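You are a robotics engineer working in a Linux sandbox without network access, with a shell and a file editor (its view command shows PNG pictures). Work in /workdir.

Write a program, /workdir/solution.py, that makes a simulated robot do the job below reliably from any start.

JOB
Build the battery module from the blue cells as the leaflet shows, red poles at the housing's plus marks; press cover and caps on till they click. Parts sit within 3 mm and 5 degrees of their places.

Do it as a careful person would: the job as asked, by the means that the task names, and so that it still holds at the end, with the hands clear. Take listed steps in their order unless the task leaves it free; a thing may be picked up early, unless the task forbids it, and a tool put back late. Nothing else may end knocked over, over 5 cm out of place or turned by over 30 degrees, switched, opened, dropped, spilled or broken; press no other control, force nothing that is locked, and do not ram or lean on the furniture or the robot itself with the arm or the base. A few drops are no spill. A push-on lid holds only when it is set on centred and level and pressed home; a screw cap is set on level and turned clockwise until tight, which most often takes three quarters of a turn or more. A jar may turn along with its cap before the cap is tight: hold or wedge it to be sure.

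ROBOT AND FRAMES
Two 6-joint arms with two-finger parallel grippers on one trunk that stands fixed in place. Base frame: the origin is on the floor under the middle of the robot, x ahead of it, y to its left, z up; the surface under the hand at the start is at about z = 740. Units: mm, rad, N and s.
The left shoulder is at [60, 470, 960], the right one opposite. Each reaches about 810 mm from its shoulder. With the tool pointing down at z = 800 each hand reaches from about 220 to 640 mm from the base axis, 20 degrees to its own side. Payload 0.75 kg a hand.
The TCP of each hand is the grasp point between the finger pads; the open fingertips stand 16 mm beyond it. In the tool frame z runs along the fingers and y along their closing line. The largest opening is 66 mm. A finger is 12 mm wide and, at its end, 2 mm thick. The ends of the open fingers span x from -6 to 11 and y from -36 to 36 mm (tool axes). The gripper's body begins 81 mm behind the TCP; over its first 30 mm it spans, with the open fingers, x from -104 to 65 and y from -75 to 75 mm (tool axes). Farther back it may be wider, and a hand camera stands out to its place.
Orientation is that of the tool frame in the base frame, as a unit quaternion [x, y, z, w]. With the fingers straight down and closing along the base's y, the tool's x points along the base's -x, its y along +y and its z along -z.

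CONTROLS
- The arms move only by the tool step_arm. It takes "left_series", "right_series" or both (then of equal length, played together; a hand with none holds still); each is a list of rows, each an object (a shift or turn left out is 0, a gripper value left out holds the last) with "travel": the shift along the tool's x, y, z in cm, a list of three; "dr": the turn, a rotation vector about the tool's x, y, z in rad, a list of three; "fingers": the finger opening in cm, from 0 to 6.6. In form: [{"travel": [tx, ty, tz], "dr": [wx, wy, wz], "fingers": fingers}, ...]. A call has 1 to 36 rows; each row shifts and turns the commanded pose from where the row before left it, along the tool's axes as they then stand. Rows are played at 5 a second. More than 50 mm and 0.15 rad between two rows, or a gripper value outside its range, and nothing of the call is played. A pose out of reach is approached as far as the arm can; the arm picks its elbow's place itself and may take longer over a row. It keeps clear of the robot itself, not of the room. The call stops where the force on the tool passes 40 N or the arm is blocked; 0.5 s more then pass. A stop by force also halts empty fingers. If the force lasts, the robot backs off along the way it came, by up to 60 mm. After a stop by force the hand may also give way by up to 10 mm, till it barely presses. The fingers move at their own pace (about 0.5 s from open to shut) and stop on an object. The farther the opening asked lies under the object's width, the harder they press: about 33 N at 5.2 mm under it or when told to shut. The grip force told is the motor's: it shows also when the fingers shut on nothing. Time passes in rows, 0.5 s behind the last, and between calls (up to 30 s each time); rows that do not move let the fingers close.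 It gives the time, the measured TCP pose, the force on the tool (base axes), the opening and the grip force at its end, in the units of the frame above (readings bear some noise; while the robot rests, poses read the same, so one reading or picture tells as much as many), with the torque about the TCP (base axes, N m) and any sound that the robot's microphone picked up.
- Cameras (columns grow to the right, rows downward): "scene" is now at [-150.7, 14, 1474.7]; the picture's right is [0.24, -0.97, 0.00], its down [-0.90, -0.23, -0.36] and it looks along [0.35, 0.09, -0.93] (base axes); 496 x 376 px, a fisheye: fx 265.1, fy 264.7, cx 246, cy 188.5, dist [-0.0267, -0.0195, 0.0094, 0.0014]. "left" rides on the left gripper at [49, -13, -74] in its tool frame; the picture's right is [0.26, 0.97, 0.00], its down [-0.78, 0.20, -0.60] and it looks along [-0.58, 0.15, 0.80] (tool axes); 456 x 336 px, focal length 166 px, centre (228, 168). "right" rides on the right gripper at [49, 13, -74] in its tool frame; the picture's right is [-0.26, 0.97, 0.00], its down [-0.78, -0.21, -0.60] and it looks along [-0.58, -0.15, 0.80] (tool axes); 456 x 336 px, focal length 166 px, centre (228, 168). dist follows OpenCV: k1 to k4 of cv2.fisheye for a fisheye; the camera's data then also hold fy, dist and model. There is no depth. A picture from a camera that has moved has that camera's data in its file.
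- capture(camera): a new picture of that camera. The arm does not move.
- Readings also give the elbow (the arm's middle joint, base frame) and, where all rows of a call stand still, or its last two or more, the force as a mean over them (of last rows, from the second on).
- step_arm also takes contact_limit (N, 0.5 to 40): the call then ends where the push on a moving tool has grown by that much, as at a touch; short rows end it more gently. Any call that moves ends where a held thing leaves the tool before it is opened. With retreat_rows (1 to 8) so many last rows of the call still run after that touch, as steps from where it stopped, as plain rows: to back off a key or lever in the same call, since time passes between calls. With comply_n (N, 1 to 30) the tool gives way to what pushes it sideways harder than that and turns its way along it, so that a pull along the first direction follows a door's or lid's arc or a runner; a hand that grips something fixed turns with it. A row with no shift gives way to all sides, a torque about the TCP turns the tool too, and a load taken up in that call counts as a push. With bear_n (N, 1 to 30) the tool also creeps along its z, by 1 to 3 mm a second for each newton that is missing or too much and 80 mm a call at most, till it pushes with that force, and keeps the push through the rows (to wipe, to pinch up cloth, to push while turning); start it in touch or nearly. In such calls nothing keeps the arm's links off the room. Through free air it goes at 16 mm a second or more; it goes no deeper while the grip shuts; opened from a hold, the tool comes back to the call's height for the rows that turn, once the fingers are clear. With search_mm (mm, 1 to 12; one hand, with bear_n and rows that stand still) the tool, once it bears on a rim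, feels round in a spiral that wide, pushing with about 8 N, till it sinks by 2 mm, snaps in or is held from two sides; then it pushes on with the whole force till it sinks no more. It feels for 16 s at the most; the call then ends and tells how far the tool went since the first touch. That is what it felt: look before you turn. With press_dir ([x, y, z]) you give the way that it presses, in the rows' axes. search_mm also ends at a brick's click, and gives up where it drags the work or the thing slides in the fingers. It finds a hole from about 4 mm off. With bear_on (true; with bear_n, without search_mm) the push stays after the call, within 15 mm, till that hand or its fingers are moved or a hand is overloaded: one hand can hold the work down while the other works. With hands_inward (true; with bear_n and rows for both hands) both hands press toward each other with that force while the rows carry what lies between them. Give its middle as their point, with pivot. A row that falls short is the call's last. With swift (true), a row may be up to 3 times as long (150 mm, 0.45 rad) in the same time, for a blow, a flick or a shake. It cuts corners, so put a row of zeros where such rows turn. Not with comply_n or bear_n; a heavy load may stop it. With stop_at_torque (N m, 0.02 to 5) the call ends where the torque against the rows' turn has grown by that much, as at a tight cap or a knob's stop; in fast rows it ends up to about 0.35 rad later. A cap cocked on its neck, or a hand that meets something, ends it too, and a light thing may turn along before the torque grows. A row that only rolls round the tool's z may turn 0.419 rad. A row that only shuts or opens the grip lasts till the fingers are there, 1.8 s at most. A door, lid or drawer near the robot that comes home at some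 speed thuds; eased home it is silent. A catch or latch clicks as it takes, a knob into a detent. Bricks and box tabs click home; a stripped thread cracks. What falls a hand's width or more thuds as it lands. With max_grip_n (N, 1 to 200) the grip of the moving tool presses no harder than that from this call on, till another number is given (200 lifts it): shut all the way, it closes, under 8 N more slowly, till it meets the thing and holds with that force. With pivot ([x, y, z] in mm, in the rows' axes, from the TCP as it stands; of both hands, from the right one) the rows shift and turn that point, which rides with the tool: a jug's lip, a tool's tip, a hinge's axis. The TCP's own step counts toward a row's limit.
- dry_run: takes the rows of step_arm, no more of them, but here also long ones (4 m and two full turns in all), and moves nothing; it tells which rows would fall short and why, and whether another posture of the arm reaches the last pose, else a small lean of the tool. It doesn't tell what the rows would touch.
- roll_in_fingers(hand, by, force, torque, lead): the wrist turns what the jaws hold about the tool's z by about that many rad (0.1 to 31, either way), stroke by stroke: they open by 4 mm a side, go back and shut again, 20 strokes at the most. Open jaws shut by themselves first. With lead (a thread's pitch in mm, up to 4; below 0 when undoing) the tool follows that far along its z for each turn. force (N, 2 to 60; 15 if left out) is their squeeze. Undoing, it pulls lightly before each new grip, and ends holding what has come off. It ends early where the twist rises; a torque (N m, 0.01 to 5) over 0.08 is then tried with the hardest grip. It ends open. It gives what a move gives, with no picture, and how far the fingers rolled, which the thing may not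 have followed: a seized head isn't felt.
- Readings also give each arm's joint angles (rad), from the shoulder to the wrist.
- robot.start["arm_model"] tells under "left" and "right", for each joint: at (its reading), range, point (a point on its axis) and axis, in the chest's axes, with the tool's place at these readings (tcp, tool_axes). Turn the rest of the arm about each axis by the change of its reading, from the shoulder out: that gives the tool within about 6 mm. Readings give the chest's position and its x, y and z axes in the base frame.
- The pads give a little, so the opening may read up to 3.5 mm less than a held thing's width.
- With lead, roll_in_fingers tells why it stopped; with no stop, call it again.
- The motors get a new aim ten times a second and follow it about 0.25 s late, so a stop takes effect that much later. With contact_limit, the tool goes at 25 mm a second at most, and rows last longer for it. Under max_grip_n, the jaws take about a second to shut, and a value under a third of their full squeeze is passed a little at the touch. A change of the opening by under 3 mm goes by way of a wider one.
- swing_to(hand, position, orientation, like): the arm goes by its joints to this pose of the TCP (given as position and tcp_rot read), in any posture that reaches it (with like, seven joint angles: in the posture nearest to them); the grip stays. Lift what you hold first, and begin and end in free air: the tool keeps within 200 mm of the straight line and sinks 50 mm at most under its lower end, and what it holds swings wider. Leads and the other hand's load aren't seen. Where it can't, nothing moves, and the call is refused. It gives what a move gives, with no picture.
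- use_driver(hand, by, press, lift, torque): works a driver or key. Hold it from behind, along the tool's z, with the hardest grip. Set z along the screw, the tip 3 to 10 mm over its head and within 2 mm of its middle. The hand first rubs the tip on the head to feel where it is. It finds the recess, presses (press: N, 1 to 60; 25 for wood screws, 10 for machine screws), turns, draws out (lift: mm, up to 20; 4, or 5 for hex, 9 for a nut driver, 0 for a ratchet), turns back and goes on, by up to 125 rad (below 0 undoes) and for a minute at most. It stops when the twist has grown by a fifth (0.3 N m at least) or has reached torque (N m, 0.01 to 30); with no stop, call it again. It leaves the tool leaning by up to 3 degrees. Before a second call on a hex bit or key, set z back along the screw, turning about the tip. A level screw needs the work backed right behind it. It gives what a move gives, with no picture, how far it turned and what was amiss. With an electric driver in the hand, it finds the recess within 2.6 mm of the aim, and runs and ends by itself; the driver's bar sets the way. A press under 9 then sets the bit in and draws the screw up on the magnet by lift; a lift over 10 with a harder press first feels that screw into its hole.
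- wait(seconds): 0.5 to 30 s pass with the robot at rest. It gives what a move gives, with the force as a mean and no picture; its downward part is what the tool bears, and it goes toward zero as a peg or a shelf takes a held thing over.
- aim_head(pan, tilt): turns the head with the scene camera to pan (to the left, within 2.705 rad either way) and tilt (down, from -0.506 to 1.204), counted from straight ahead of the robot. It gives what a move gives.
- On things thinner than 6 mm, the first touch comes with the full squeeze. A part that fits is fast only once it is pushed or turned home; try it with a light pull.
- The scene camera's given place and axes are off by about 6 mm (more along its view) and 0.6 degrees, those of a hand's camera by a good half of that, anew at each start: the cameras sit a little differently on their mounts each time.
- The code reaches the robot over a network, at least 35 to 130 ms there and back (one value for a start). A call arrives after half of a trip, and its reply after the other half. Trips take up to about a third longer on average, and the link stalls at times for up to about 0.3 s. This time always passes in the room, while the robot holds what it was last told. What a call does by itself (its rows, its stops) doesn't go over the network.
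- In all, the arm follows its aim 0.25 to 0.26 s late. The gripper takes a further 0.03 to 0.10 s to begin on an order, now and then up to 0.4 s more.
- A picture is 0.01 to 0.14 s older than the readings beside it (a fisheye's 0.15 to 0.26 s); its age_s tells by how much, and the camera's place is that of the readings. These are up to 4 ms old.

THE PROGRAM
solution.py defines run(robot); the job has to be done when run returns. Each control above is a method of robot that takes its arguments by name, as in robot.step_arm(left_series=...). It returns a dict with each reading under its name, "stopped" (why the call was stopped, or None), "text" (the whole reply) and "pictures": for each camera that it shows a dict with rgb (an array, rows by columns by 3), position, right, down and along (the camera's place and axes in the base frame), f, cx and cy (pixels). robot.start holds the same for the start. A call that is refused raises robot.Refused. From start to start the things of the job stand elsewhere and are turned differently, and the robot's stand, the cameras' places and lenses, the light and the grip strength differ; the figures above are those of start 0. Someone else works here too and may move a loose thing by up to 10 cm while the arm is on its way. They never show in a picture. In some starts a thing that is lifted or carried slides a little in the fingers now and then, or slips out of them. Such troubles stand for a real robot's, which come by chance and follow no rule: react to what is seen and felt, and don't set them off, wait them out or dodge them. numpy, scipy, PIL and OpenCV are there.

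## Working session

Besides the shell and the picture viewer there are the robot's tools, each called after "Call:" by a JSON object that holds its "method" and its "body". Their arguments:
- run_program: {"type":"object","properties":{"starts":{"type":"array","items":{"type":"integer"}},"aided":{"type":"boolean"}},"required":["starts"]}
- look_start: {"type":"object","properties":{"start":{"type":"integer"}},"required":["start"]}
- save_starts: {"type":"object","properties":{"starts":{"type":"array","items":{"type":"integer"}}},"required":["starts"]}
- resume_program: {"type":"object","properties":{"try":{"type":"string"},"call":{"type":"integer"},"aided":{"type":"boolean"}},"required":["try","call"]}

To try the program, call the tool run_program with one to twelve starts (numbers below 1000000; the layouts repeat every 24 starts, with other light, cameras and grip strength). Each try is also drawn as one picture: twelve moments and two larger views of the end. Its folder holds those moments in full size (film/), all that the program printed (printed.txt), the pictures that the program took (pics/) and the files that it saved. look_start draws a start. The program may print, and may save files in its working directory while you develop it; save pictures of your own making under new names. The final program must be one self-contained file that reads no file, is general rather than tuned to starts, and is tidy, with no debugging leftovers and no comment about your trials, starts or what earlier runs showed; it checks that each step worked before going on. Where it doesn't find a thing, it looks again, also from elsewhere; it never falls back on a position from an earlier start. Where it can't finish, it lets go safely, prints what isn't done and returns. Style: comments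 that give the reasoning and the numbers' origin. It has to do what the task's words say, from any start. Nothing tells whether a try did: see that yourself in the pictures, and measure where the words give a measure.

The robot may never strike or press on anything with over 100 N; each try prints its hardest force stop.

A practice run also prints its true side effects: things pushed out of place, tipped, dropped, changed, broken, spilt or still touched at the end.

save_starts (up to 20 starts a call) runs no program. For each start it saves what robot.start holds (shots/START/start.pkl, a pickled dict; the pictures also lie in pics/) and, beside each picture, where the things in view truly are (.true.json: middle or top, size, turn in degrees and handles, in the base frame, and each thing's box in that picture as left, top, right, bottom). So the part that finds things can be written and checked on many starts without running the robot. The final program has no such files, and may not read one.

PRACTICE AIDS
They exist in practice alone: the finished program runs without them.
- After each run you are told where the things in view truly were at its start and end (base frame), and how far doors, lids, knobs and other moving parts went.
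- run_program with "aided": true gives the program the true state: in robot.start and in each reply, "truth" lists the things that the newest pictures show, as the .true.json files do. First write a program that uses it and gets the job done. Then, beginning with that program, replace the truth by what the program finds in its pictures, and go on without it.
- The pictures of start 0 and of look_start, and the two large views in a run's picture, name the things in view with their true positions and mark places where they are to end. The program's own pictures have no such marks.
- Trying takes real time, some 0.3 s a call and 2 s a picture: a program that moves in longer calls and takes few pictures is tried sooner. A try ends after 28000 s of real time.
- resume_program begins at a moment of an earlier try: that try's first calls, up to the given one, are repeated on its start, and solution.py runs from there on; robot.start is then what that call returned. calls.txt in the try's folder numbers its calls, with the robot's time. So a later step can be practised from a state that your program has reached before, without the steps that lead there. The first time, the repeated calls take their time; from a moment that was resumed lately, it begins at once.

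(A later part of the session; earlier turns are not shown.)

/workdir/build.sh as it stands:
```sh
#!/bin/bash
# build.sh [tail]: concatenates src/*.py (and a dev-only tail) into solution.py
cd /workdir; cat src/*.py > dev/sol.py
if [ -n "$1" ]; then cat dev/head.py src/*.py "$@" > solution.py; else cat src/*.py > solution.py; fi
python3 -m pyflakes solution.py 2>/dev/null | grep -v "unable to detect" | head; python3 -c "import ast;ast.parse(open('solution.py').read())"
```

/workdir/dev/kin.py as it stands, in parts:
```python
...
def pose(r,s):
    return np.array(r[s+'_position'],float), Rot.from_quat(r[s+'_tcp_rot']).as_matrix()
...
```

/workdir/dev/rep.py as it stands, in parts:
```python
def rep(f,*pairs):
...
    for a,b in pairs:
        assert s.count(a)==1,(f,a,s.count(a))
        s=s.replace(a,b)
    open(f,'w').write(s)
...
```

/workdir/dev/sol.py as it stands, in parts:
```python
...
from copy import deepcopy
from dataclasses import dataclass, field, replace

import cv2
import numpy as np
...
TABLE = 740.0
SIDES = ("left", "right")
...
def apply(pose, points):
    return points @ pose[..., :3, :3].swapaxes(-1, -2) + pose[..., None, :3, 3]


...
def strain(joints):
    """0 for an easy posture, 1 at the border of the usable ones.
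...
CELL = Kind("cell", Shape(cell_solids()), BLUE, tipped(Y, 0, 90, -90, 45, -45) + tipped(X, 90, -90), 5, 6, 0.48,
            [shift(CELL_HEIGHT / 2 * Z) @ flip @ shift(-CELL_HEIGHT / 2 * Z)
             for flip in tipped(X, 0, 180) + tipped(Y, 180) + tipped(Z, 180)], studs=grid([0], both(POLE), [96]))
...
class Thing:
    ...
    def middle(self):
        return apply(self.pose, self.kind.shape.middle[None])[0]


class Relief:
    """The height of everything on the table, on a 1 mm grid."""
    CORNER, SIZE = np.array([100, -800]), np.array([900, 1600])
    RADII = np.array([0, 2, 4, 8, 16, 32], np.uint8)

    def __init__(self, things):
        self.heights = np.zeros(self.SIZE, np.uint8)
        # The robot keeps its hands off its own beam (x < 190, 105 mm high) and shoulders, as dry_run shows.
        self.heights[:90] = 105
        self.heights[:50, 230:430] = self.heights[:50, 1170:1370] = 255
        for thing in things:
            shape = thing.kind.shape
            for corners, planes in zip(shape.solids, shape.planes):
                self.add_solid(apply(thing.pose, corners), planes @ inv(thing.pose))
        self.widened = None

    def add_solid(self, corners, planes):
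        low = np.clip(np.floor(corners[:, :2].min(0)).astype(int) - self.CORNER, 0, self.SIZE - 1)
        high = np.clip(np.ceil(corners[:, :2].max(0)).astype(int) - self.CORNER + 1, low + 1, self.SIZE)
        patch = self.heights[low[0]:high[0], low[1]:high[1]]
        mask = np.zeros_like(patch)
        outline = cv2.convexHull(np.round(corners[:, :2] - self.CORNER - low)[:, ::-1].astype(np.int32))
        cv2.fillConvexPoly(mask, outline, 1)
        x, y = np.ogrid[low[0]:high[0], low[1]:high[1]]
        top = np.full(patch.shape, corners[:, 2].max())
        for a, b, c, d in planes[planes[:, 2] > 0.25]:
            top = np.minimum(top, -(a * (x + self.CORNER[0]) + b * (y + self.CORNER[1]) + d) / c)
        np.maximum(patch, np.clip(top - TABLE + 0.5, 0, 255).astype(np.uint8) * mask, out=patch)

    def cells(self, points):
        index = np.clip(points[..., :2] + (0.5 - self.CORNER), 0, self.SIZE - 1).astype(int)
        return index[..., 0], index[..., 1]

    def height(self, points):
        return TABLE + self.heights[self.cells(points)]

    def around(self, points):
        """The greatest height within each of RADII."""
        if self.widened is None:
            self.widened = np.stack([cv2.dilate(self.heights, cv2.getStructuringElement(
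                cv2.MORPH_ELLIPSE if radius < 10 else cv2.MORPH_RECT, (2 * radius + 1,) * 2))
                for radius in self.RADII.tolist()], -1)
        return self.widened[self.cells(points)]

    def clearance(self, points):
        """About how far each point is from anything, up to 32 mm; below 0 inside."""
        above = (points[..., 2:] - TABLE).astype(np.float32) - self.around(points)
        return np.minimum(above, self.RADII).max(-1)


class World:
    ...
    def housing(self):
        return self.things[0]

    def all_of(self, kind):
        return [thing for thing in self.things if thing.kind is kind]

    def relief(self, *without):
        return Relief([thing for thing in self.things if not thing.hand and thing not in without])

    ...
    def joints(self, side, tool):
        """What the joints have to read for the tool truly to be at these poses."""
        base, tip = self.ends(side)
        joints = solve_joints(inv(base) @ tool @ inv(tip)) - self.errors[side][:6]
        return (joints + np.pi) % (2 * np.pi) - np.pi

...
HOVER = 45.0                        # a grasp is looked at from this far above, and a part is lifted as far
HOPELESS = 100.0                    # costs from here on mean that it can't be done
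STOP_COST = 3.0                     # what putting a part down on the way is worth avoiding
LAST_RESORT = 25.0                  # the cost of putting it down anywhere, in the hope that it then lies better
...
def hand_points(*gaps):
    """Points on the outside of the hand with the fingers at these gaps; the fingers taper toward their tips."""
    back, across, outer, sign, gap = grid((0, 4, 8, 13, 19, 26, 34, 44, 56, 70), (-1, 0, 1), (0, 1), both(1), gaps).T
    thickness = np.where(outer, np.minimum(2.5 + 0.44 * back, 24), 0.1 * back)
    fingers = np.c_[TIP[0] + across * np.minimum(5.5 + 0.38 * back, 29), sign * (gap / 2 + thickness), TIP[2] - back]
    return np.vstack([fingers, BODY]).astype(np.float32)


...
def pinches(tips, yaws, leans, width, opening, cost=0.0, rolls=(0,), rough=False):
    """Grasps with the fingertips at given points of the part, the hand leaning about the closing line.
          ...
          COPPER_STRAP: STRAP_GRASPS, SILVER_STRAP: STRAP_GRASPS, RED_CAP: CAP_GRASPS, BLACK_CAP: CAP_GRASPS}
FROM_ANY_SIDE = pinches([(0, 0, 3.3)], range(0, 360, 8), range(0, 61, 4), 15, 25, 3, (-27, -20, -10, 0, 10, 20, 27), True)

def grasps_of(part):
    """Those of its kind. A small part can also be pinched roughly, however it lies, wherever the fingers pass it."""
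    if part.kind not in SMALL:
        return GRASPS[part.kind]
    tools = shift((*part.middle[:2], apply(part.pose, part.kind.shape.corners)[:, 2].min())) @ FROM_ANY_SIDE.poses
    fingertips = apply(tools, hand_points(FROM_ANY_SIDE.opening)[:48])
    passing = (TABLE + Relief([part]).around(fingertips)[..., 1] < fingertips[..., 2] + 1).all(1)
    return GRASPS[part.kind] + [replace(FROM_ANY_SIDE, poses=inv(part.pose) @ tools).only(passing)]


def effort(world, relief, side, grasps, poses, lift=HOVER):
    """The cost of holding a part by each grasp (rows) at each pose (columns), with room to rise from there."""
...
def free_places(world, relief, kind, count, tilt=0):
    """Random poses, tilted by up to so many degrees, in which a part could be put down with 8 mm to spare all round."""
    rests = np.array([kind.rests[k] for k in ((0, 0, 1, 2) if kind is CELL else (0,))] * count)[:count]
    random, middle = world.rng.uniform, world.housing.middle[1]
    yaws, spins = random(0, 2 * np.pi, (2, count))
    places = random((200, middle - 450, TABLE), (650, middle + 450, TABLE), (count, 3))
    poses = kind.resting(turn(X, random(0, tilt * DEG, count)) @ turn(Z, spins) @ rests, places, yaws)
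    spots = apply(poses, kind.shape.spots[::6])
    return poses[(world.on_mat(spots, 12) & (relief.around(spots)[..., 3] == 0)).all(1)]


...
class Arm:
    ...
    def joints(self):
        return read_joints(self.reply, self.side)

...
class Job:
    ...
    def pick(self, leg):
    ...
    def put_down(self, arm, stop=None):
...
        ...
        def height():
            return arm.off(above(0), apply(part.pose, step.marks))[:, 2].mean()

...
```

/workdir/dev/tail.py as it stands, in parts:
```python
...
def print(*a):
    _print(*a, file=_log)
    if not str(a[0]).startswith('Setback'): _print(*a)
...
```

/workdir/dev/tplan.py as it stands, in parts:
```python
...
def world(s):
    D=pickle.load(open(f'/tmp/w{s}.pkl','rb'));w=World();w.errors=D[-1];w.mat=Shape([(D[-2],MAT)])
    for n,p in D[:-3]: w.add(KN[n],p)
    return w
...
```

```bash
cd /workdir; cat src/g_job.py
```

```text
# ------------------------------------------------------------------------------------------------------------- the job

def hand_pose(side, x, y, z, yaw, lean):
    """A pose given for the left hand, mirrored for the right one."""
    sign = 1 if side == "left" else -1
    return shift((x, sign * y, z)) @ turn(Z, sign * yaw * DEG) @ turn(Y, -lean * DEG) @ DOWN


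PARKED = (220, 560, 1080, 30, 0)
# Views that between them show the whole mat from two sides or more, and turn every joint so that its zero can be told.
TOUR = ((370, 140, 980, -15, 8), (330, 110, 970, -125, -5), (470, 250, 980, -90, 10), (520, 110, 980, -50, 28),
        (600, 230, 1020, -15, 22), (560, 330, 1020, 110, -8), (540, 450, 1020, 0, 0), (350, 400, 990, 20, -12),
        (300, 300, 990, -140, -15))
FINGERTIPS = TIP + grid([0], both(10), [0])
VIEWS = pinches([(0, 0, 0)], range(0, 360, 30), (0, 15, 30, 45), 66, 66)
VIEWS.poses = VIEWS.poses @ shift((40, 0, -170))    # from there the spot shows well clear of the fingers
CAPS = (RED_CAP, BLACK_CAP)
PRESSED = (COVER,) + CAPS
RUN_UP = 15.0           # joints stick in short moves, so a part is lined up while it comes down this far


@dataclass(eq=False)
class Step:
    """One part of the leaflet, at its place in the housing's axes."""
    kind: Kind
    place: tuple
    yaws: tuple                 # degrees; all of these are right
    entry: float                # how far above its place it first meets the module
    part: Thing = None

    @property
    def lift(self):
        return 112 if self.kind is CELL else self.entry + RUN_UP    # a cell has to pass over the studs of the others

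    @property
    def marks(self):
        """The points by which the part's place is judged."""
        return self.kind.studs if self.kind is CELL else self.kind.holes


def leaflet():
    """Cells 1, 3 and 5 red pole forward, 2, 4 and 6 the other way; the straps then join all six in a row."""
    steps = [Step(CELL, (SLOTS[slot], 0, FLOOR), (180 * (slot % 2),), 45) for slot in (0, 2, 4, 1, 3, 5)]
    steps.append(Step(CARRIER, (0, 0, 94), (0,), 11))
    steps += [Step(COPPER_STRAP, (x, POLE, 98.7), (0, 180), 6.5) for x in (-60, 0, 60)]
    steps += [Step(COPPER_STRAP, (x, -POLE, 98.7), (0, 180), 6.5) for x in both(30)]
    steps += [Step(SILVER_STRAP, (x, -POLE, 98.7), (0, 180), 13.5) for x in both(90)]
    steps.append(Step(COVER, (0, 0, 98), (0, 180), 10))
    return steps + [Step(kind, (x, -POLE, 100.7), tuple(range(0, 360, 20)), 11.5)
                    for kind, x in zip(CAPS, both(END_STUD))]


def squared(kind, pose):
    """A part's pose in the tool once the jaws have shut: they turn its nearest pair of faces flat against them."""
    closing = pose[1, :3]
    faces = np.eye(3)[np.abs(closing).argmax()]
    if kind in CAPS and not faces[2]:
        faces = unit(closing * (1, 1, 0))
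    normal = pose[:3, :3] @ faces * np.sign(faces @ closing)
    pose = shift(TIP) @ twist(np.r_[0, 0, 0, unit(np.cross(normal, Y)) * np.arccos(min(normal[1], 1))]) @ shift(-TIP) @ pose
    return shift(-apply(pose, kind.shape.middle[None])[0, 1] * Y) @ pose


class Job:
    def __init__(self, robot):
        self.robot, self.world, self.palette = robot, World(), Palette()
        self.arms = {side: Arm(robot, self.world, side) for side in SIDES}
        self.steps = leaflet()
        self.lost = []          # kinds of parts that went astray, each with the spot where it was last known

    # ---- looking

    def park(self, side):
        arm, pose = self.arms[side], hand_pose(side, *PARKED)
        if np.abs(arm.off(pose, FINGERTIPS)).max() > 40:
            arm.travel(pose)

    def use(self, side):
        """Only one arm is over the table at a time."""
        self.park(SIDES[side == "left"])
        return self.arms[side]

    def overview(self):
        for side in SIDES:
            self.park(side)
        picture = Picture("scene", self.robot.capture(camera="scene")["pictures"]["scene"], self.palette, None)
        self.world.place_camera(picture)
        return picture

    def tour(self):
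        for side in SIDES:
            arm = self.use(side)
            for view in TOUR:
                arm.travel(hand_pose(side, *view), 66)
                yield arm.capture()

    def look_round(self, spot):
        """Pictures of a spot from up to three sides, by the hand that gets there best."""
        relief, place = self.world.relief(), shift((*spot[:2], np.clip(spot[2], TABLE + 20, TABLE + 70)))
        costs = {side: effort(self.world, relief, side, VIEWS, place[None], 0).reshape(3, -1) for side in SIDES}
        side = min(SIDES, key=lambda side: np.minimum(costs[side].min(1), 20).sum())
        for poses, sector in zip(VIEWS.poses.reshape(3, -1, 4, 4), costs[side]):
            if sector.min() < HOPELESS:
                self.use(side).travel(place @ poses[sector.argmin()], 66)
                yield self.arms[side].capture()

    def observed(self, pictures):
        pictures = list(pictures)
        for picture in pictures:
            self.world.observe(picture)
        return pictures

    def find_missing(self, kinds, pictures, near=None):
        """Finds missing parts in the pictures. What these bear out only weakly is looked at from close by."""
        world = self.world
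        for _ in range(3):
            known = world.things.copy()
            world.find_parts(pictures, kinds, near=near, unusual=True)
            doubtful = [part for part in world.things if part not in known and world.presence(part, pictures) < 0.5]
            for part in doubtful:
                close = self.observed(self.look_round(part.middle))
                note("DOUBT", part.kind.name, part.middle, world.presence(part, pictures), world.presence(part, close))
                world.weed_out([part], close)
                pictures = pictures + close
            if all(part in world.things for part in doubtful):
                return

    def survey(self):
        self.robot.aim_head(pan=0.05, tilt=0.85)
        picture = self.overview()
        self.world.find_station(picture)
        pictures = [picture, *self.tour()]
        self.world.take_stock(pictures)
        self.find_missing(PARTS, pictures)

    def search(self, kind, spot=None):
        """Looks for missing parts of a kind: round the spot where one was last, then over the whole mat."""
        pictures = []
        if spot is not None and self.world.missing(kind):
            pictures = self.observed(self.look_round(spot))
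            self.find_missing([kind], pictures, (spot, 150))
        if self.world.missing(kind):
            self.find_missing([kind], pictures + self.observed(self.tour()))

    def look(self, arm, part):
        """Measures a part, and all else in view, with the hand's camera. Returns whether the part is there."""
        return self.world.measure(part, arm.capture())

    def lose(self, part, spot, why):
        self.world.things.remove(part)
        self.lost.append((part.kind, spot))
        raise Setback(f"the {part.kind.name} {why}")

    # ---- where parts belong

    def places(self, step):
        """The poses at which a step's part may end, fitted to the studs as they truly stand."""
        housing, pose = self.world.housing.pose, shift(step.place)
        if step.kind is not CELL:
            studs = np.vstack([apply(inv(housing) @ done.part.pose, done.kind.studs)[:, :2]
                               for done in self.steps if done.part and done.kind.studs is not None] + [np.zeros(2)])
            holes = step.kind.holes[:, :2]
            misses = studs[None] - (holes + step.place[:2])[:, None]
            misses = misses[np.arange(len(holes)), np.linalg.norm(misses, axis=2).argmin(1)]
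            if np.abs(misses).max() < 6:
                rows = np.vstack([[(1, 0, -y), (0, 1, x)] for x, y in holes])
                x, y, yaw = np.linalg.lstsq(rows, misses.ravel(), rcond=None)[0]
                pose = pose @ shift((x, y, 0)) @ turn(Z, yaw)
        return housing @ pose @ turn(Z, np.array(step.yaws) * DEG)

    def misfit(self, step, pose):
        """Below 1 where a part at this pose sits in its place. One that rests on a stud or rim is 4 mm higher or more."""
        misses = np.abs(apply(pose, step.marks) - apply(self.places(step), step.marks)) / (3.5, 3.5, 3)
        return max(misses.max((1, 2)).min(), np.arccos(min(pose[2, 2], 1)) / (10 * DEG))

    def on_module(self, part):
        return (np.abs(apply(inv(self.world.housing.pose), part.middle[None])[0, :2]) < (125, 38)).all()

    # ---- handling

    def pick(self, leg):
        arm, part, grasp = self.use(leg.side), leg.part, leg.grasp.poses[0]
        planned = part.pose @ grasp
        arm.travel(shift(HOVER * Z) @ planned, leg.grasp.opening)
        if not self.look(arm, part):
            self.lose(part, planned[:3, 3], "is not where it was")
        if np.abs(apply(part.pose @ grasp, FINGERTIPS) - apply(planned, FINGERTIPS)).max() > 7:
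            raise Setback(f"the {part.kind.name} lies otherwise than was thought")
        # The fingertips had better graze the mat than miss the edge of a thin part.
        target, allowance = part.pose @ grasp, -0.7 * Z
        for height in (HOVER - RUN_UP, RUN_UP, RUN_UP):
            arm.lower(shift(allowance) @ target, height, GENTLE)
            miss = arm.off(target, TIP[None])[0]
            if np.abs(miss[:2]).max() < 2.2 and miss[2] < (0.8 if part.kind is CARRIER else 2):
                break
            allowance = allowance - np.clip(miss, -4, 4) / 2
        if np.abs(miss).max() > 4.5:
            raise Setback(f"the fingers don't get down to the {part.kind.name}")
        arm.grip(0)
        if not 0.45 * leg.grasp.width < arm.gap < leg.grasp.width + 6:
            missed = f"the fingers shut to {arm.gap:.1f} mm, not on the {part.kind.name}"
            arm.grip(leg.grasp.opening)
            raise Setback(missed)
        part.pose, part.hand, arm.held = squared(part.kind, inv(arm.tool) @ part.pose), arm.side, part
        self.world.doubt(part, spread((1, 0.5, 1), (1.5, 3, 1.5)))
        arm.rise(HOVER)
        self.check_hold(arm)
        return arm

    def check_hold(self, arm):
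        """Measures anew how the part sits in the fingers, since it may slide at any time."""
        if arm.gap < 4 or not self.look(arm, arm.held):
            raise Setback(f"the {arm.held.kind.name} doesn't sit in the hand as it should")

    def holding(self, arm):
        return Grasps(inv(arm.held.pose)[None], np.zeros(1), arm.gap, min(arm.gap + 9, 66))

    def easiest(self, arm, poses, lift=HOVER):
        """Which of the poses the held part is best brought to, and at what cost."""
        costs = effort(self.world, self.world.relief(), arm.side, self.holding(arm), poses, lift)[0]
        return costs.argmin(), costs.min()

    def let_go(self, arm):
        """Opens the fingers, rises, and looks at the part where it stays."""
        part, opening = arm.held, self.holding(arm).opening
        part.pose, part.hand, arm.held = arm.tool @ part.pose, None, None
        self.world.doubt(part, spread(1, 1.5))
        arm.grip(opening)
        arm.rise(HOVER)
        if not self.look(arm, part):
            self.lose(part, part.middle, "did not stay where it was put")

    def put_down(self, arm, stop=None):
        """Sets the held part on the mat: at the planned stop, or else as nearly upright as the hand can hold it."""
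        part = arm.held
        for tilt in (0, 20, 40, 60, 90, 180):
            if stop is None or self.easiest(arm, stop[None])[1] >= HOPELESS:
                stops = free_places(self.world, self.world.relief(), part.kind, 6000, tilt)
                stop = stops[self.easiest(arm, stops)[0]]
        arm.travel(shift(HOVER * Z) @ stop @ inv(part.pose))
        self.look(arm, part)
        arm.lower(shift(-Z) @ stop @ inv(part.pose), HOVER - RUN_UP, 2 * CREEP)
        self.let_go(arm)

    def build_in(self, arm, step):
        part = arm.held
        choice, cost = self.easiest(arm, self.places(step), step.lift)
        if cost >= 1.4 * HOPELESS:
            raise Setback(f"the {part.kind.name} can't be built in as it is held")

        def above(height):
            return shift(height * Z) @ self.places(step)[choice] @ inv(part.pose)

        def height():
            return arm.off(above(0), apply(part.pose, step.marks))[:, 2].mean()

        arm.travel(above(step.lift))
        if step.kind is CELL:
            self.check_hold(arm)
            arm.move(arm.line(above(step.lift - 6), above(step.entry + RUN_UP)))
        # A cell first goes only 12 mm into its slot: if it lands on the rim instead, it pushes with about 10 N.
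        depth = step.entry - 12 if step.kind is CELL else -2
        arm.sounds = ""
        for attempt in range(5):
            self.check_hold(arm)
            arm.lower(above(depth), step.entry + 3 - depth, CREEP)
            note("down", arm.off(above(max(depth, 0)), apply(part.pose, step.marks)).mean(0))
            if attempt and height() > max(depth, 0) + 3 and "snap" not in arm.sounds:
                arm.feel_for_hole()
                note("searched", arm.off(above(max(depth, 0)), apply(part.pose, step.marks)).mean(0))
            if step.kind is CELL and height() < step.entry - 5:
                arm.play(arm.line(above(-2)), GENTLE)
                if height() > 2.5:
                    arm.press(10)
                note("down", arm.off(above(0), apply(part.pose, step.marks)).mean(0))
            for force in (10, 18, 26) if step.kind in PRESSED else ():
                if "snap" not in arm.sounds and height() < step.entry - 3:
                    arm.press(force)
                    note("pressed", force, arm.off(above(0), apply(part.pose, step.marks)).mean(0))
            if "snap" in arm.sounds and step.kind in PRESSED:
                break
            self.check_hold(arm)
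            note("held misfit", self.misfit(step, arm.tool @ part.pose))
            # A cell that is nearly down slides the rest of the way by its own weight.
            if self.misfit(step, arm.tool @ part.pose) < (2.5 if step.kind is CELL else 1) and step.kind not in PRESSED:
                break
            arm.rise(step.entry + RUN_UP - height())
        else:
            if step.kind in CAPS:       # both ends look alike, so it may well be upside down
                part.pose = part.pose @ shift(2 * step.kind.shape.middle) @ turn(X, np.pi)
            raise Setback(f"the {part.kind.name} does not go into its place")
        self.let_go(arm)
        note("misfit", self.misfit(step, part.pose), untwist(inv(self.places(step)[choice]) @ part.pose)[:3])
        if self.misfit(step, part.pose) >= 1 and step.kind not in PRESSED:
            raise Setback(f"the {part.kind.name} does not sit in its place")
        step.part, part.built_in = part, True
        if step.kind not in PRESSED:
            self.world.tie(part, self.world.housing, self.places(step)[choice], spread((1.5, 1.5, 0.4), (0.4, 0.4, 2)))

    def recover(self):
        """Brings the hands into a known state, empty and clear of everything, and finds what went astray."""
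        for arm in self.arms.values():
            if arm.held and arm.gap < 4:
                self.world.things.remove(arm.held)
                self.lost.append((arm.held.kind, arm.tool[:3, 3] * (1, 1, 0)))
                arm.held = None
            if arm.held:
                self.put_down(arm)
        while self.lost:
            self.search(*self.lost.pop())

    def attempt(self, action, *arguments, tries=16):
        """Repeats an action until it tells that it is through."""
        for _ in range(tries):
            try:
                self.recover()
                if action(*arguments):
                    return True
            except Setback as setback:
                print("Setback:", setback)
                self.world.mishaps += [arm.tool for arm in self.arms.values()]
        return False

    # ---- the order of work

    def make_room(self, part):
        """Moves a part that the finished module would shut in, while the housing is still empty."""
        world = self.world
        if part not in world.things:
            return True
        others = [thing for thing in world.things if thing is not part]
        module = [Thing(step.kind, self.places(step)[0], None) for step in self.steps]
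        later = Relief([thing for thing in others if thing.kind not in (CELL, CARRIER)] + module)
        if min(effort(world, later, side, grasps, part.pose[None]).min()
               for side in SIDES for grasps in GRASPS[part.kind] if not grasps.rough) < 6:
            return True
        step = next(step for step in self.steps if step.kind is part.kind)
        leg = plan(world, part, self.places(step), step.lift, Relief(others + module))
        note("ROOM", leg)
        if leg.cost < HOPELESS:
            self.put_down(self.pick(leg), leg.stop)
        return True

    def advance(self, step):
        """Takes a part one leg nearer to the step's place. Returns whether it is there."""
        def loose():
            return [part for part in self.world.all_of(step.kind) if not part.built_in]

        if not loose():
            self.search(step.kind)
        if not loose():
            raise Setback(f"no {step.kind.name} is to be seen")
        parts = [part for part in loose() if self.on_module(part)][:1] or loose()
        goals = self.places(step)
        part = min(parts, key=lambda part: plan(self.world, part, goals, step.lift, stops=()).cost)
        leg = plan(self.world, part, goals, step.lift)
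        note("LEG", leg)
        if leg.cost >= 1.4 * HOPELESS:
            self.lose(leg.part, leg.part.middle, "can't be reached")
        arm = self.pick(leg)
        if leg.home:
            self.build_in(arm, step)
        else:
            self.put_down(arm, leg.stop)
        return step.part is not None

    def build(self):
        self.survey()
        for kind in (CARRIER, COVER) + SMALL:
            for part in self.world.all_of(kind):
                self.attempt(self.make_room, part, tries=3)
        for step in self.steps:
            if not self.attempt(self.advance, step):
                return


def run(robot):
    job = Job(robot)
    job.build()
    job.attempt(lambda: True, tries=2)
    for side in SIDES:
        job.park(side)
    undone = [step.kind.name for step in job.steps if not step.part]
    print("Not done: " + ", ".join(undone) if undone else "The module is built.")
```

```bash
cd /workdir; cat dev/tail.py dev/tplan.py dev/t12.py dev/all.sh dev/rep.py dev/tr.sh dev/head.py
```

```text
# ---- dev only
import time, pickle, os, re
np.set_printoptions(precision=1, suppress=True, linewidth=200)
_log = open('trace.txt', 'w', buffering=1); _print = print; _n = [0]; _job = [None]; _truth = [[]]; _calls = [0]; _H = [None]
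_NAME = {'blue cell': CELL, 'module housing': HOUSING, 'busbar carrier': CARRIER, 'copper strap': COPPER_STRAP, 'silver strap': SILVER_STRAP, 'busbar cover': COVER, 'red pole cap': RED_CAP, 'black pole cap': BLACK_CAP}
def print(*a):
    _print(*a, file=_log)
    if not str(a[0]).startswith('Setback'): _print(*a)
def _t(*a): _print(*a, file=_log)
def note(*a):
    def f(x):
        if isinstance(x, Leg): return f"{x.part.kind.name} {x.part.middle.round()} up{x.part.pose[2,2]:.2f} {x.side} cost {x.cost:.1f} home {x.home} stop {None if x.stop is None else x.stop[:2,3].round()} rough {x.grasp.rough} w{x.grasp.width} lean {np.degrees(np.arccos(-(x.part.pose@x.grasp.poses[0])[2,2])):.0f}"
        return f'{x:.2f}' if isinstance(x, float) else x
    _t('' if a[0].isupper() else '  ', *map(f, a))
def _wrap(cls, name, after):
    f = getattr(cls, name)
    def g(self, *a, **k):
        r = f(self, *a, **k); after(self, r, *a, **k); return r
    setattr(cls, name, g)
class _Robot:
    def __init__(s, r): s.r = r; s.start = r.start; s.Refused = r.Refused
    def __getattr__(s, name):
        def g(**k):
            r = getattr(s.r, name)(**k); _calls[0] += 1
            if name == 'capture':
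                _truth[0] = r.get('truth', []); s.data = r['pictures'][k['camera']]
                for t in _truth[0]:
                    if t['name'] == 'module housing': _H[0] = t
            return r
        return g
def _call(s, r, rows, **o):
    o = {k: v for k, v in o.items() if k != 'press_dir'}
    extra = [k + ':' + str(v) for k, v in s.reply.items() if k not in _keys and k not in ('truth', 'stopped', 'text', 'pictures') and 'allow a turn' not in k and 'mean force' not in k]
    _t(f"    {'CALL' if r or extra or o else 'call'}#{_calls[0]} t{s.reply['time_s']:.0f} {s.side[0]} n{len(rows)} {o or ''} gap{s.gap:.1f} F{np.round(s.reply[s.side+'_ft_force']).astype(int)} {r or ''} {extra or ''}")
_text = [0]
_wrap(Arm, 'call', _call)
def _play(s, r, path, pace, *a, **k):
    e = s.tool[:3, 3] - s.world.tool(s.side, path[-1])[:3, 3]
    _t(f"      miss {e.round(1)} q {((s.joints-path[-1])*1e3).round(1)} way {s.ways.round(1)} fr [{s.friction:.2f}] at {s.joints.round(3).tolist()} aim {s.aim.round(4).tolist()}")
_wrap(Arm, 'play', _play)
_wrap(Arm, 'learn', lambda s, r, *a: r or _t('   UNEXPLAINED miss', (a[0]*1e3).round()))
def _overlay(w, p, k=2):
    im = cv2.resize(p.rgb, None, fx=k, fy=k, interpolation=cv2.INTER_CUBIC); sc = w.scene(p)
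    for i in range(len(w.things)):
        for u in p.project(apply(sc[i][1], p.outline(sc, i)[0])): cv2.circle(im, tuple(np.round(((u+.5)*k-.5)*4).astype(int)), 3, (255, 255, 0), -1, cv2.LINE_AA, 2)
    return im
def _state(w):
    return dict(things=[(t.kind.name, t.pose, t.slots, t.hand, t.built_in) for t in w.things], errors=dict(w.errors), mounts=dict(w.mounts), seen_at=dict(w.seen_at), cov=w.covariance.copy(), mat=w.mat.solids[0])
_obs = World.observe
def _observe(s, p, *a, **k):
    r = _obs(s, p, *a, **k); s.last = p, r; s.seen = getattr(s, 'seen', []) + [r]; return r
World.observe = _observe
def _true(w, part, tool=None):
    c = [t for t in _truth[0] if _NAME.get(t['name']) is part.kind]
    if not c or not _H[0]: return ''
    pose = part.pose if tool is None else tool @ part.pose
    m = apply(inv(w.housing.pose) @ pose, part.kind.shape.middle[None])[0]
    H = shift((*_H[0]['centre'][:2], 746)) @ turn(Z, _H[0]['yaw'] * DEG)
    q = apply(inv(H), np.array([t['centre'] for t in c], float)); i = np.linalg.norm(q - m, axis=1).argmin()
    return f"true {q[i].round(1)} yaw {(c[i]['yaw']-_H[0]['yaw']+90)%180-90:.0f} tilt {c[i]['tilt']} err {(m-q[i]).round(1)}"
_lk = Job.look
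def _look(s, arm, part, *a, **k):
    w = s.world; st = _state(w); before = part.pose; pal = (arm.palette.mat, arm.palette.level); _n[0] += 1
    w.seen = []; r = _lk(s, arm, part, *a, **k); p, ag = w.last
    d = untwist(inv(before) @ part.pose); data = dict(s.robot.data); data['rgb'] = cv2.imencode('.png', data['rgb'])[1]
    pickle.dump(dict(st, part=w.things.index(part), side=arm.side, data=data, palette=pal, truth=_truth[0], H=_H[0], reply={k: v for k, v in arm.reply.items() if k not in ('truth', 'pictures', 'text')}), open(f'snap{_n[0]:03d}.pkl', 'wb'))
    _t(f"    look#{_n[0]} {part.kind.name} held={bool(part.hand)} ok={r} pres {w.presence(part,[p]):.2f} agree {'/'.join('%.2f' % a.get(part,-1) for a in w.seen)} d {d[:3].round(1)} {(d[3:]/DEG).round(1)} {_true(w, part, arm.tool if part.hand else None)}")
    cv2.imwrite(f'look{_n[0]:03d}.jpg', _overlay(w, p)[..., ::-1], [cv2.IMWRITE_JPEG_QUALITY, 85])
    return r
Job.look = _look
def _survey(s, r):
    pickle.dump(_state(s.world), open('survey.pkl', 'wb'))
    _t('SURVEY', [(k.name[:6], len(s.world.all_of(k))) for k in PARTS if len(s.world.all_of(k)) != k.count], s.world.things[0].middle.round(), 'cpu %.0f' % time.process_time())
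_wrap(Job, 'survey', _survey)
def _search(s, r, kind, spot=None):
    _t('SEARCHED', kind.name, spot, '->', [(t.middle.round().tolist(), round(t.pose[2, 2], 2)) for t in s.world.all_of(kind) if not t.built_in], 'missing' * s.world.missing(kind), _true(s.world, s.world.things[-1]))
_wrap(Job, 'search', _search)
_run = run
def run(robot):
    global _keys
    _keys = set(robot.start)
    try: _run(_Robot(robot))
    except Exception:
        import traceback; _t(traceback.format_exc()); _print('CRASH', traceback.format_exc()[-150:])
    finally: _t('END cpu %.0f calls %d' % (time.process_time(), _calls[0]))
from tsurvey import *
KN={k.name:k for k in FIXTURES+PARTS}
def world(s):
    D=pickle.load(open(f'/tmp/w{s}.pkl','rb'));w=World();w.errors=D[-1];w.mat=Shape([(D[-2],MAT)])
    for n,p in D[:-3]: w.add(KN[n],p)
    return w
def steps(H):
    S=[(CELL,[shift((SLOTS[k],0,4))@turn(Z,np.pi*(k%2))],112) for k in (0,2,4,1,3,5)]+[(CARRIER,[shift((0,0,94))],25)]
    two=lambda x,y:[shift((x,y,98.7))@turn(Z,a) for a in(0,np.pi)]
    S+=[(COPPER_STRAP,two(x,y),25) for x,y in((-60,16),(0,16),(60,16),(-30,-16),(30,-16))]+[(SILVER_STRAP,two(x,-16),25) for x in(-90,90)]
    S+=[(COVER,two(0,0),25)]+[(k,[shift((x,-16,101))@turn(Z,a*DEG) for a in range(0,360,20)],25) for k,x in((RED_CAP,-105),(BLACK_CAP,105))]
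    return [(k,H@np.array(g),l) for k,g,l in S]
def tag(l):
    g=l.grasp.poses[0]
    return l.side[0]+('%d'%round(np.degrees(np.arccos(np.clip(-g[2,2],-1,1)))) if l.home else '' if l.stop is not None else '?')+('~' if l.grasp.rough else "x" if abs(g[0,1])>.9 and 'cap' not in l.part.kind.name else '')
if __name__=='__main__':
  for s in eval(sys.argv[1]):
    w=world(s);H=w.all_of(HOUSING)[0].pose;t0=time.time();o=[];S=steps(H)
    module=[Thing(k,g[0],None) for k,g,l in S]
    for part in sorted([t for t in w.things if t.kind in PARTS and t.kind is not CELL],key=lambda t:t.kind in SMALL):
        later=Relief([t for t in w.things if t is not part and t.kind is not CELL and (t.kind is not CARRIER)]+module)
        c=min(effort(w,later,side,g,part.pose[None]).min() for side in SIDES for g in GRASPS[part.kind] if not g.rough)
        if c>=6:
            k,goals,lift=[x for x in S if x[0] is part.kind][0]
            l=plan(w,part,goals,lift,Relief([t for t in w.things if t is not part]+module))
            o.append(f'[{k.name[:3]}{part.middle[:2].round().astype(int)} {c:.0f} {tag(l)}:{l.cost:.0f}'+('!!]' if l.cost>=HOPELESS else ']'))
            if l.cost<HOPELESS: part.pose=l.stop
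    for kind,goals,lift in S:
        parts=[t for t in w.all_of(kind) if not t.built_in];txt=''
        if not parts: o.append('none');continue
        for leg in range(5):
            part=min(parts,key=lambda p:plan(w,p,goals,lift,stops=()).cost);l=plan(w,part,goals,lift)
            if leg==0: c0=l.cost;p0=part.middle
            txt+=tag(l)
            if l.stop is None or l.cost>=HOPELESS: break
            part.pose=l.stop;parts=[part]
        part.pose=goals[0];part.built_in=True
        o.append(f'{txt}' + (f':{c0:.0f}' if c0>15 else '')+(f'!!{kind.name}{p0.round()}' if c0>=HOPELESS else ''))
    print(s,H[:2,3].round(),'%.0fs'%(time.time()-t0),' '.join(o),flush=True)
from tplan import *
def exact(rel,W):
    o=grid(np.arange(-14,15),np.arange(-14,15));d=np.hypot(*o.T);h=rel.height(W[:,None,:2]+o)
    r=np.hypot(d,np.maximum(W[:,None,2]-h,0));return r.min(1)
for s,xy,side in ((59,(575,17),'left'),(61,(575,44),'left'),(71,(604,-8),'right')):
    w=world(s);part=min(w.things,key=lambda t:np.linalg.norm(t.middle[:2]-xy));rel=w.relief(part,*w.all_of(CELL));print(s,w.errors[side][:9].round(3)*1e2)
    g=pinches([(0,0,3.3)],range(0,360,4),range(0,61,3),15,25,3,(-27,-20,-14,-7,0,7,14,20,27),True);T=shift((*part.middle[:2],TABLE))@g.poses
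    q=w.joints(side,T);st=np.maximum(strain(q),strain(w.joints(side,shift(45*Z)@T)));P=hand_points(25);P=P[P[:,2]<-10]
    ok=np.flatnonzero(st<1);c=rel.clearance(apply(T[ok],P)).min(1);ok=ok[c>=2];res=[]
    for k in ok:
        W=apply(T[k],P);r=exact(rel,W);res.append((r.min(),k,P[r.argmin()],W[r.argmin()]))
    res.sort(key=lambda r:-r[0]);print(len(res))
    for r,k,p,x in res[:40:5]:print('  %.1f'%r,'st %.2f'%st[k],q[k],'z',T[k,:3,2],'roll %.2f'%T[k,2,1],p,x.round())
#!/bin/bash
# all.sh script : runs script on both halves of the layouts
cd /workdir; cat src/*.py > dev/sol.py; cd dev; export OMP_NUM_THREADS=1
python3 $1 "range(48,60)" > /tmp/o1 2>&1 & python3 $1 "range(60,72)" > /tmp/o2 2>&1; wait; cat /tmp/o1 /tmp/o2 | cut -c1-${2:-120}
def rep(f,*pairs):
    f='/workdir/src/'+f.replace('.py','')+'.py';s=open(f).read()
    for a,b in pairs:
        assert s.count(a)==1,(f,a,s.count(a))
        s=s.replace(a,b)
    open(f,'w').write(s)
def cut(f,a,b,new):
    f='/workdir/src/'+f.replace('.py','')+'.py';s=open(f).read()
    assert s.count(a)==1,(a,s.count(a));i=s.index(a);j=s.index(b,i) if b else len(s)
    open(f,'w').write(s[:i]+new+s[j:])
#!/bin/bash
# tr.sh dir [pattern] : trace without calls
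grep -v -E "^      miss|^    call" /workdir/runs/$1/trace.txt | cut -c1-${2:-200}
import os; os.environ["OMP_NUM_THREADS"]=os.environ["OPENBLAS_NUM_THREADS"]="1"
```

```bash
cd /workdir/dev; cat > /tmp/e.py <<'EOF'
from rep import *
rep('e_plans',("FROM_ANY_SIDE = pinches([(0, 0, 3.3)], range(0, 360, 8), range(0, 61, 4), 15, 25, 3, (-27, -20, -10, 0, 10, 20, 27), True)",
"FROM_ANY_SIDE = pinches([(0, 0, 3.3)], range(0, 360, 6), range(0, 61, 3), 15, 25, 3, np.linspace(-27, 27, 9), True)"))
EOF
PYTHONPATH=. python3 /tmp/e.py; cd ..; cat src/*.py > dev/sol.py; cd dev
cat > t13.py <<'EOF'
from tplan import *
for s,xy in ((59,(575,17)),(61,(575,44)),(71,(604,-8))):
    w=world(s);part=min(w.things,key=lambda t:np.linalg.norm(t.middle[:2]-xy));print(s,part.kind.name,part.middle.round(),w.housing.middle.round(),part.pose[:3,:3].round(2).tolist())
    for wo in ([],w.all_of(CELL)):
        rel=w.relief(part,*wo);t0=time.time()
        G=grasps_of(part)
        for side in SIDES:
            c=effort(w,rel,side,G[-1],part.pose[None])[:,0];k=np.argsort(c)[:5];T=part.pose@G[-1].poses[k[0]]
            P=hand_points(15,25);room=rel.clearance(apply(T,P));m=np.where(P[:,2]<-10,room,99).argmin()
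            print('  ',side,c[k].round(),'z',T[:3,2].round(2),'roll %.2f'%T[2,1],'st %.2f'%strain(w.joints(side,T)),P[m],room[m])
        print('  t %.1f'%(time.time()-t0))
EOF
OMP_NUM_THREADS=1 python3 t13.py
```

```text
59 copper strap [575.  17. 745.] [488. -47. 790.] [[-0.04, 1.0, -0.0], [-1.0, -0.04, -0.0], [-0.0, 0.0, 1.0]]
   left [ 11. 117. 127. 129. 133.] z [ 0.07 -0.78 -0.63] roll 0.35 st 0.99 [  3.5  -34.36 -27.7 ] 4.0
   right [129. 132. 134. 144. 150.] z [ 0.25  0.56 -0.79] roll -0.23 st 1.06 [  3.5  36.5 -53.7] 2.0
  t 0.2
   left [ 11. 117. 127. 129. 133.] z [ 0.07 -0.78 -0.63] roll 0.35 st 0.99 [  3.5  -34.36 -27.7 ] 4.0
   right [129. 132. 134. 144. 150.] z [ 0.25  0.56 -0.79] roll -0.23 st 1.06 [  3.5  36.5 -53.7] 2.0
  t 0.2
61 red cap [575.  44. 750.] [484.   1. 790.] [[0.92, -0.38, -0.0], [0.38, 0.92, 0.0], [0.0, -0.0, 1.0]]
   left [131. 140. 146. 152. 154.] z [ 0.25 -0.23 -0.94] roll -0.23 st 0.77 [-25.5  36.5 -53.7] 4.0
   right [154. 154. 154. 154. 154.] z [ 0.61  0.35 -0.71] roll 0.00 st 1.30 [-72. -22. -92.] -25.059755
  t 0.2
   left [  8.   9. 116. 119. 127.] z [ 0.05 -0.58 -0.81] roll 0.35 st 0.80 [-23.28  31.5  -39.7 ] 8.0
   right [154. 154. 154. 154. 154.] z [ 0.61  0.35 -0.71] roll 0.00 st 1.30 [-72. -22. -92.] -25.059755
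  t 0.2
71 copper strap [604.  -8. 745.] [487.  44. 789.] [[0.44, 0.9, 0.0], [-0.9, 0.44, -0.0], [-0.0, -0.0, 1.0]]
   left [142. 142. 142. 143. 143.] z [ 0.38 -0.68 -0.62] roll 0.12 st 0.93 [ 17. -50. -73.] 2.0
   right [131. 144. 145. 153. 154.] z [ 0.32  0.5  -0.8 ] roll -0.12 st 0.99 [-17. -50. -98.] 4.0
  t 0.1
   left [142. 142. 142. 143. 143.] z [ 0.38 -0.68 -0.62] roll 0.12 st 0.93 [ 17. -50. -73.] 2.0
   right [131. 144. 145. 153. 154.] z [ 0.32  0.5  -0.8 ] roll -0.12 st 0.99 [-17. -50. -98.] 4.0
  t 0.1
```

```bash
cd /workdir/dev; cat > /tmp/e.py <<'EOF'
from rep import *
rep('d_world',("RADII = np.array([0, 2, 4, 8, 16, 32], np.uint8)","RADII = (0, 2, 4, 6, 8, 12, 18, 32)"),
("""    def around(self, points):
        \"\"\"The greatest height within each of RADII.\"\"\"
        if self.widened is None:
            self.widened = np.stack([cv2.dilate(self.heights, cv2.getStructuringElement(
                cv2.MORPH_ELLIPSE if radius < 10 else cv2.MORPH_RECT, (2 * radius + 1,) * 2))
                for radius in self.RADII.tolist()], -1)
        return self.widened[self.cells(points)]
""","""    @cached_property
    def widened(self):
        \"\"\"The greatest height within each of RADII.\"\"\"
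        layers = [self.heights]
        for step in np.diff(self.RADII):
            layers.append(cv2.dilate(layers[-1], np.uint8(np.hypot(*np.mgrid[-step:step + 1, -step:step + 1]) < step + 0.3)))
        return np.stack(layers, -1)
"""),
("""    def height(self, points):
        return TABLE + self.heights[self.cells(points)]
""","""    def height(self, points, within=0):
        return TABLE + (self.widened[..., self.RADII.index(within)] if within else self.heights)[self.cells(points)]
"""),
("""        above = (points[..., 2:] - TABLE).astype(np.float32) - self.around(points)
        return np.minimum(above, self.RADII).max(-1)""","""        above = (points[..., 2:] - TABLE).astype(np.float32) - self.widened[self.cells(points)]
        return np.minimum(above, np.float32(self.RADII)).max(-1)"""),
("""        self.widened = None

    def add_solid""","""
    def add_solid"""))
rep('a_geometry',("from dataclasses import dataclass, field, replace\n","from dataclasses import dataclass, field, replace\nfrom functools import cached_property\n"))
rep('e_plans',("(TABLE + Relief([part]).around(fingertips)[..., 1] < fingertips[..., 2] + 1)","(Relief([part]).height(fingertips, 2) < fingertips[..., 2] + 1)"),
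("(relief.around(spots)[..., 3] == 0)","(relief.height(spots, 8) == TABLE)"),
("STOP_COST = 3.0 ","DARING = 150.0                      # up to here it is only the margins that are used up: worth a try if all else fails\nSTOP_COST = 3.0 "),
("HOPELESS = 100.0                    # costs from here on mean that it can't be done","HOPELESS = 100.0                    # costs from here on mean too little room or reach"))
rep('g_job',("if cost >= 1.4 * HOPELESS:","if cost >= DARING:"),("if leg.cost >= 1.4 * HOPELESS:","if leg.cost >= DARING:"),
("        if leg.cost < HOPELESS:\n            self.put_down(self.pick(leg), leg.stop)","        if leg.cost < DARING and leg.stop is not None:\n            self.put_down(self.pick(leg), leg.stop)"))
EOF
PYTHONPATH=. python3 /tmp/e.py; cd ..; cat src/*.py > dev/sol.py; cd dev; OMP_NUM_THREADS=1 python3 t13.py; python3 -c "
from tplan import *
cv2.setNumThreads(1)
w=world(59)
t=time.process_time();r=w.relief();print(time.process_time()-t);r.widened;print(time.process_time()-t)"
```

```text
59 copper strap [575.  17. 745.] [488. -47. 790.] [[-0.04, 1.0, -0.0], [-1.0, -0.04, -0.0], [-0.0, 0.0, 1.0]]
   left [ 10. 117. 127. 129. 132.] z [ 0.07 -0.78 -0.63] roll 0.35 st 0.99 [  3.5  -34.36 -27.7 ] 4.0
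   right [128. 129. 134. 144. 149.] z [ 0.25  0.61 -0.76] roll -0.23 st 0.84 [  3.5  36.5 -53.7] 2.0
  t 0.2
   left [ 10. 117. 127. 129. 132.] z [ 0.07 -0.78 -0.63] roll 0.35 st 0.99 [  3.5  -34.36 -27.7 ] 4.0
   right [128. 129. 134. 144. 149.] z [ 0.25  0.61 -0.76] roll -0.23 st 0.84 [  3.5  36.5 -53.7] 2.0
  t 0.2
61 red cap [575.  44. 750.] [484.   1. 790.] [[0.92, -0.38, -0.0], [0.38, 0.92, 0.0], [0.0, -0.0, 1.0]]
   left [131. 140. 146. 152. 154.] z [ 0.25 -0.23 -0.94] roll -0.23 st 0.77 [-25.5  36.5 -53.7] 4.0
   right [154. 154. 154. 154. 154.] z [ 0.61  0.35 -0.71] roll 0.00 st 1.30 [-72. -22. -92.] -25.059755
  t 0.2
   left [  8.   9.  11.  12. 116.] z [ 0.05 -0.58 -0.81] roll 0.35 st 0.80 [-23.28  36.5  -39.7 ] 8.0
   right [154. 154. 154. 154. 154.] z [ 0.61  0.35 -0.71] roll 0.00 st 1.30 [-72. -22. -92.] -25.059755
  t 0.2
71 copper strap [604.  -8. 745.] [487.  44. 789.] [[0.44, 0.9, 0.0], [-0.9, 0.44, -0.0], [-0.0, -0.0, 1.0]]
   left [142. 142. 142. 142. 143.] z [ 0.38 -0.68 -0.62] roll 0.12 st 0.93 [ 17. -50. -73.] 2.0
   right [131. 144. 145. 153. 154.] z [ 0.32  0.5  -0.8 ] roll -0.12 st 0.99 [-17. -50. -98.] 4.0
  t 0.2
   left [142. 142. 142. 142. 143.] z [ 0.38 -0.68 -0.62] roll 0.12 st 0.93 [ 17. -50. -73.] 2.0
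   right [131. 144. 145. 153. 154.] z [ 0.32  0.5  -0.8 ] roll -0.12 st 0.99 [-17. -50. -98.] 4.0
  t 0.2
0.011772304999999816
0.04036149599999983
```

```bash
cd /workdir; ./build.sh dev/tail.py; sed -i 's/if l.cost<HOPELESS: part.pose=l.stop/if l.cost<DARING and l.stop is not None: part.pose=l.stop/' dev/tplan.py; cd dev; OMP_NUM_THREADS=1 python3 tplan.py "(59,61,71)"
```

```text
59 [488. -47.] 25s [cop[ 609 -120] 133 r~:8] [cop[575  17] 172 l~:19] l22 l38 lr12 l38 lr22 lxr12 r12 r30 r22 r12 r22 l38 rxl12 r12 r12 l22 r22
61 [484.   1.] 31s [red[575  44] 158 l~:136!!] l12 l30 r38 l22 l38 lr22 r30 l22 r30 r22 l12 r22 r45 r12 r30 l0 r22
71 [487.  44.] 24s [cop[604  -8] 183 r~:137!!] l12 l22 l30 l38 ll22 l~r22 l22 l12 r38 r30 r38 none l12 r22 r30 rl0 r22
```

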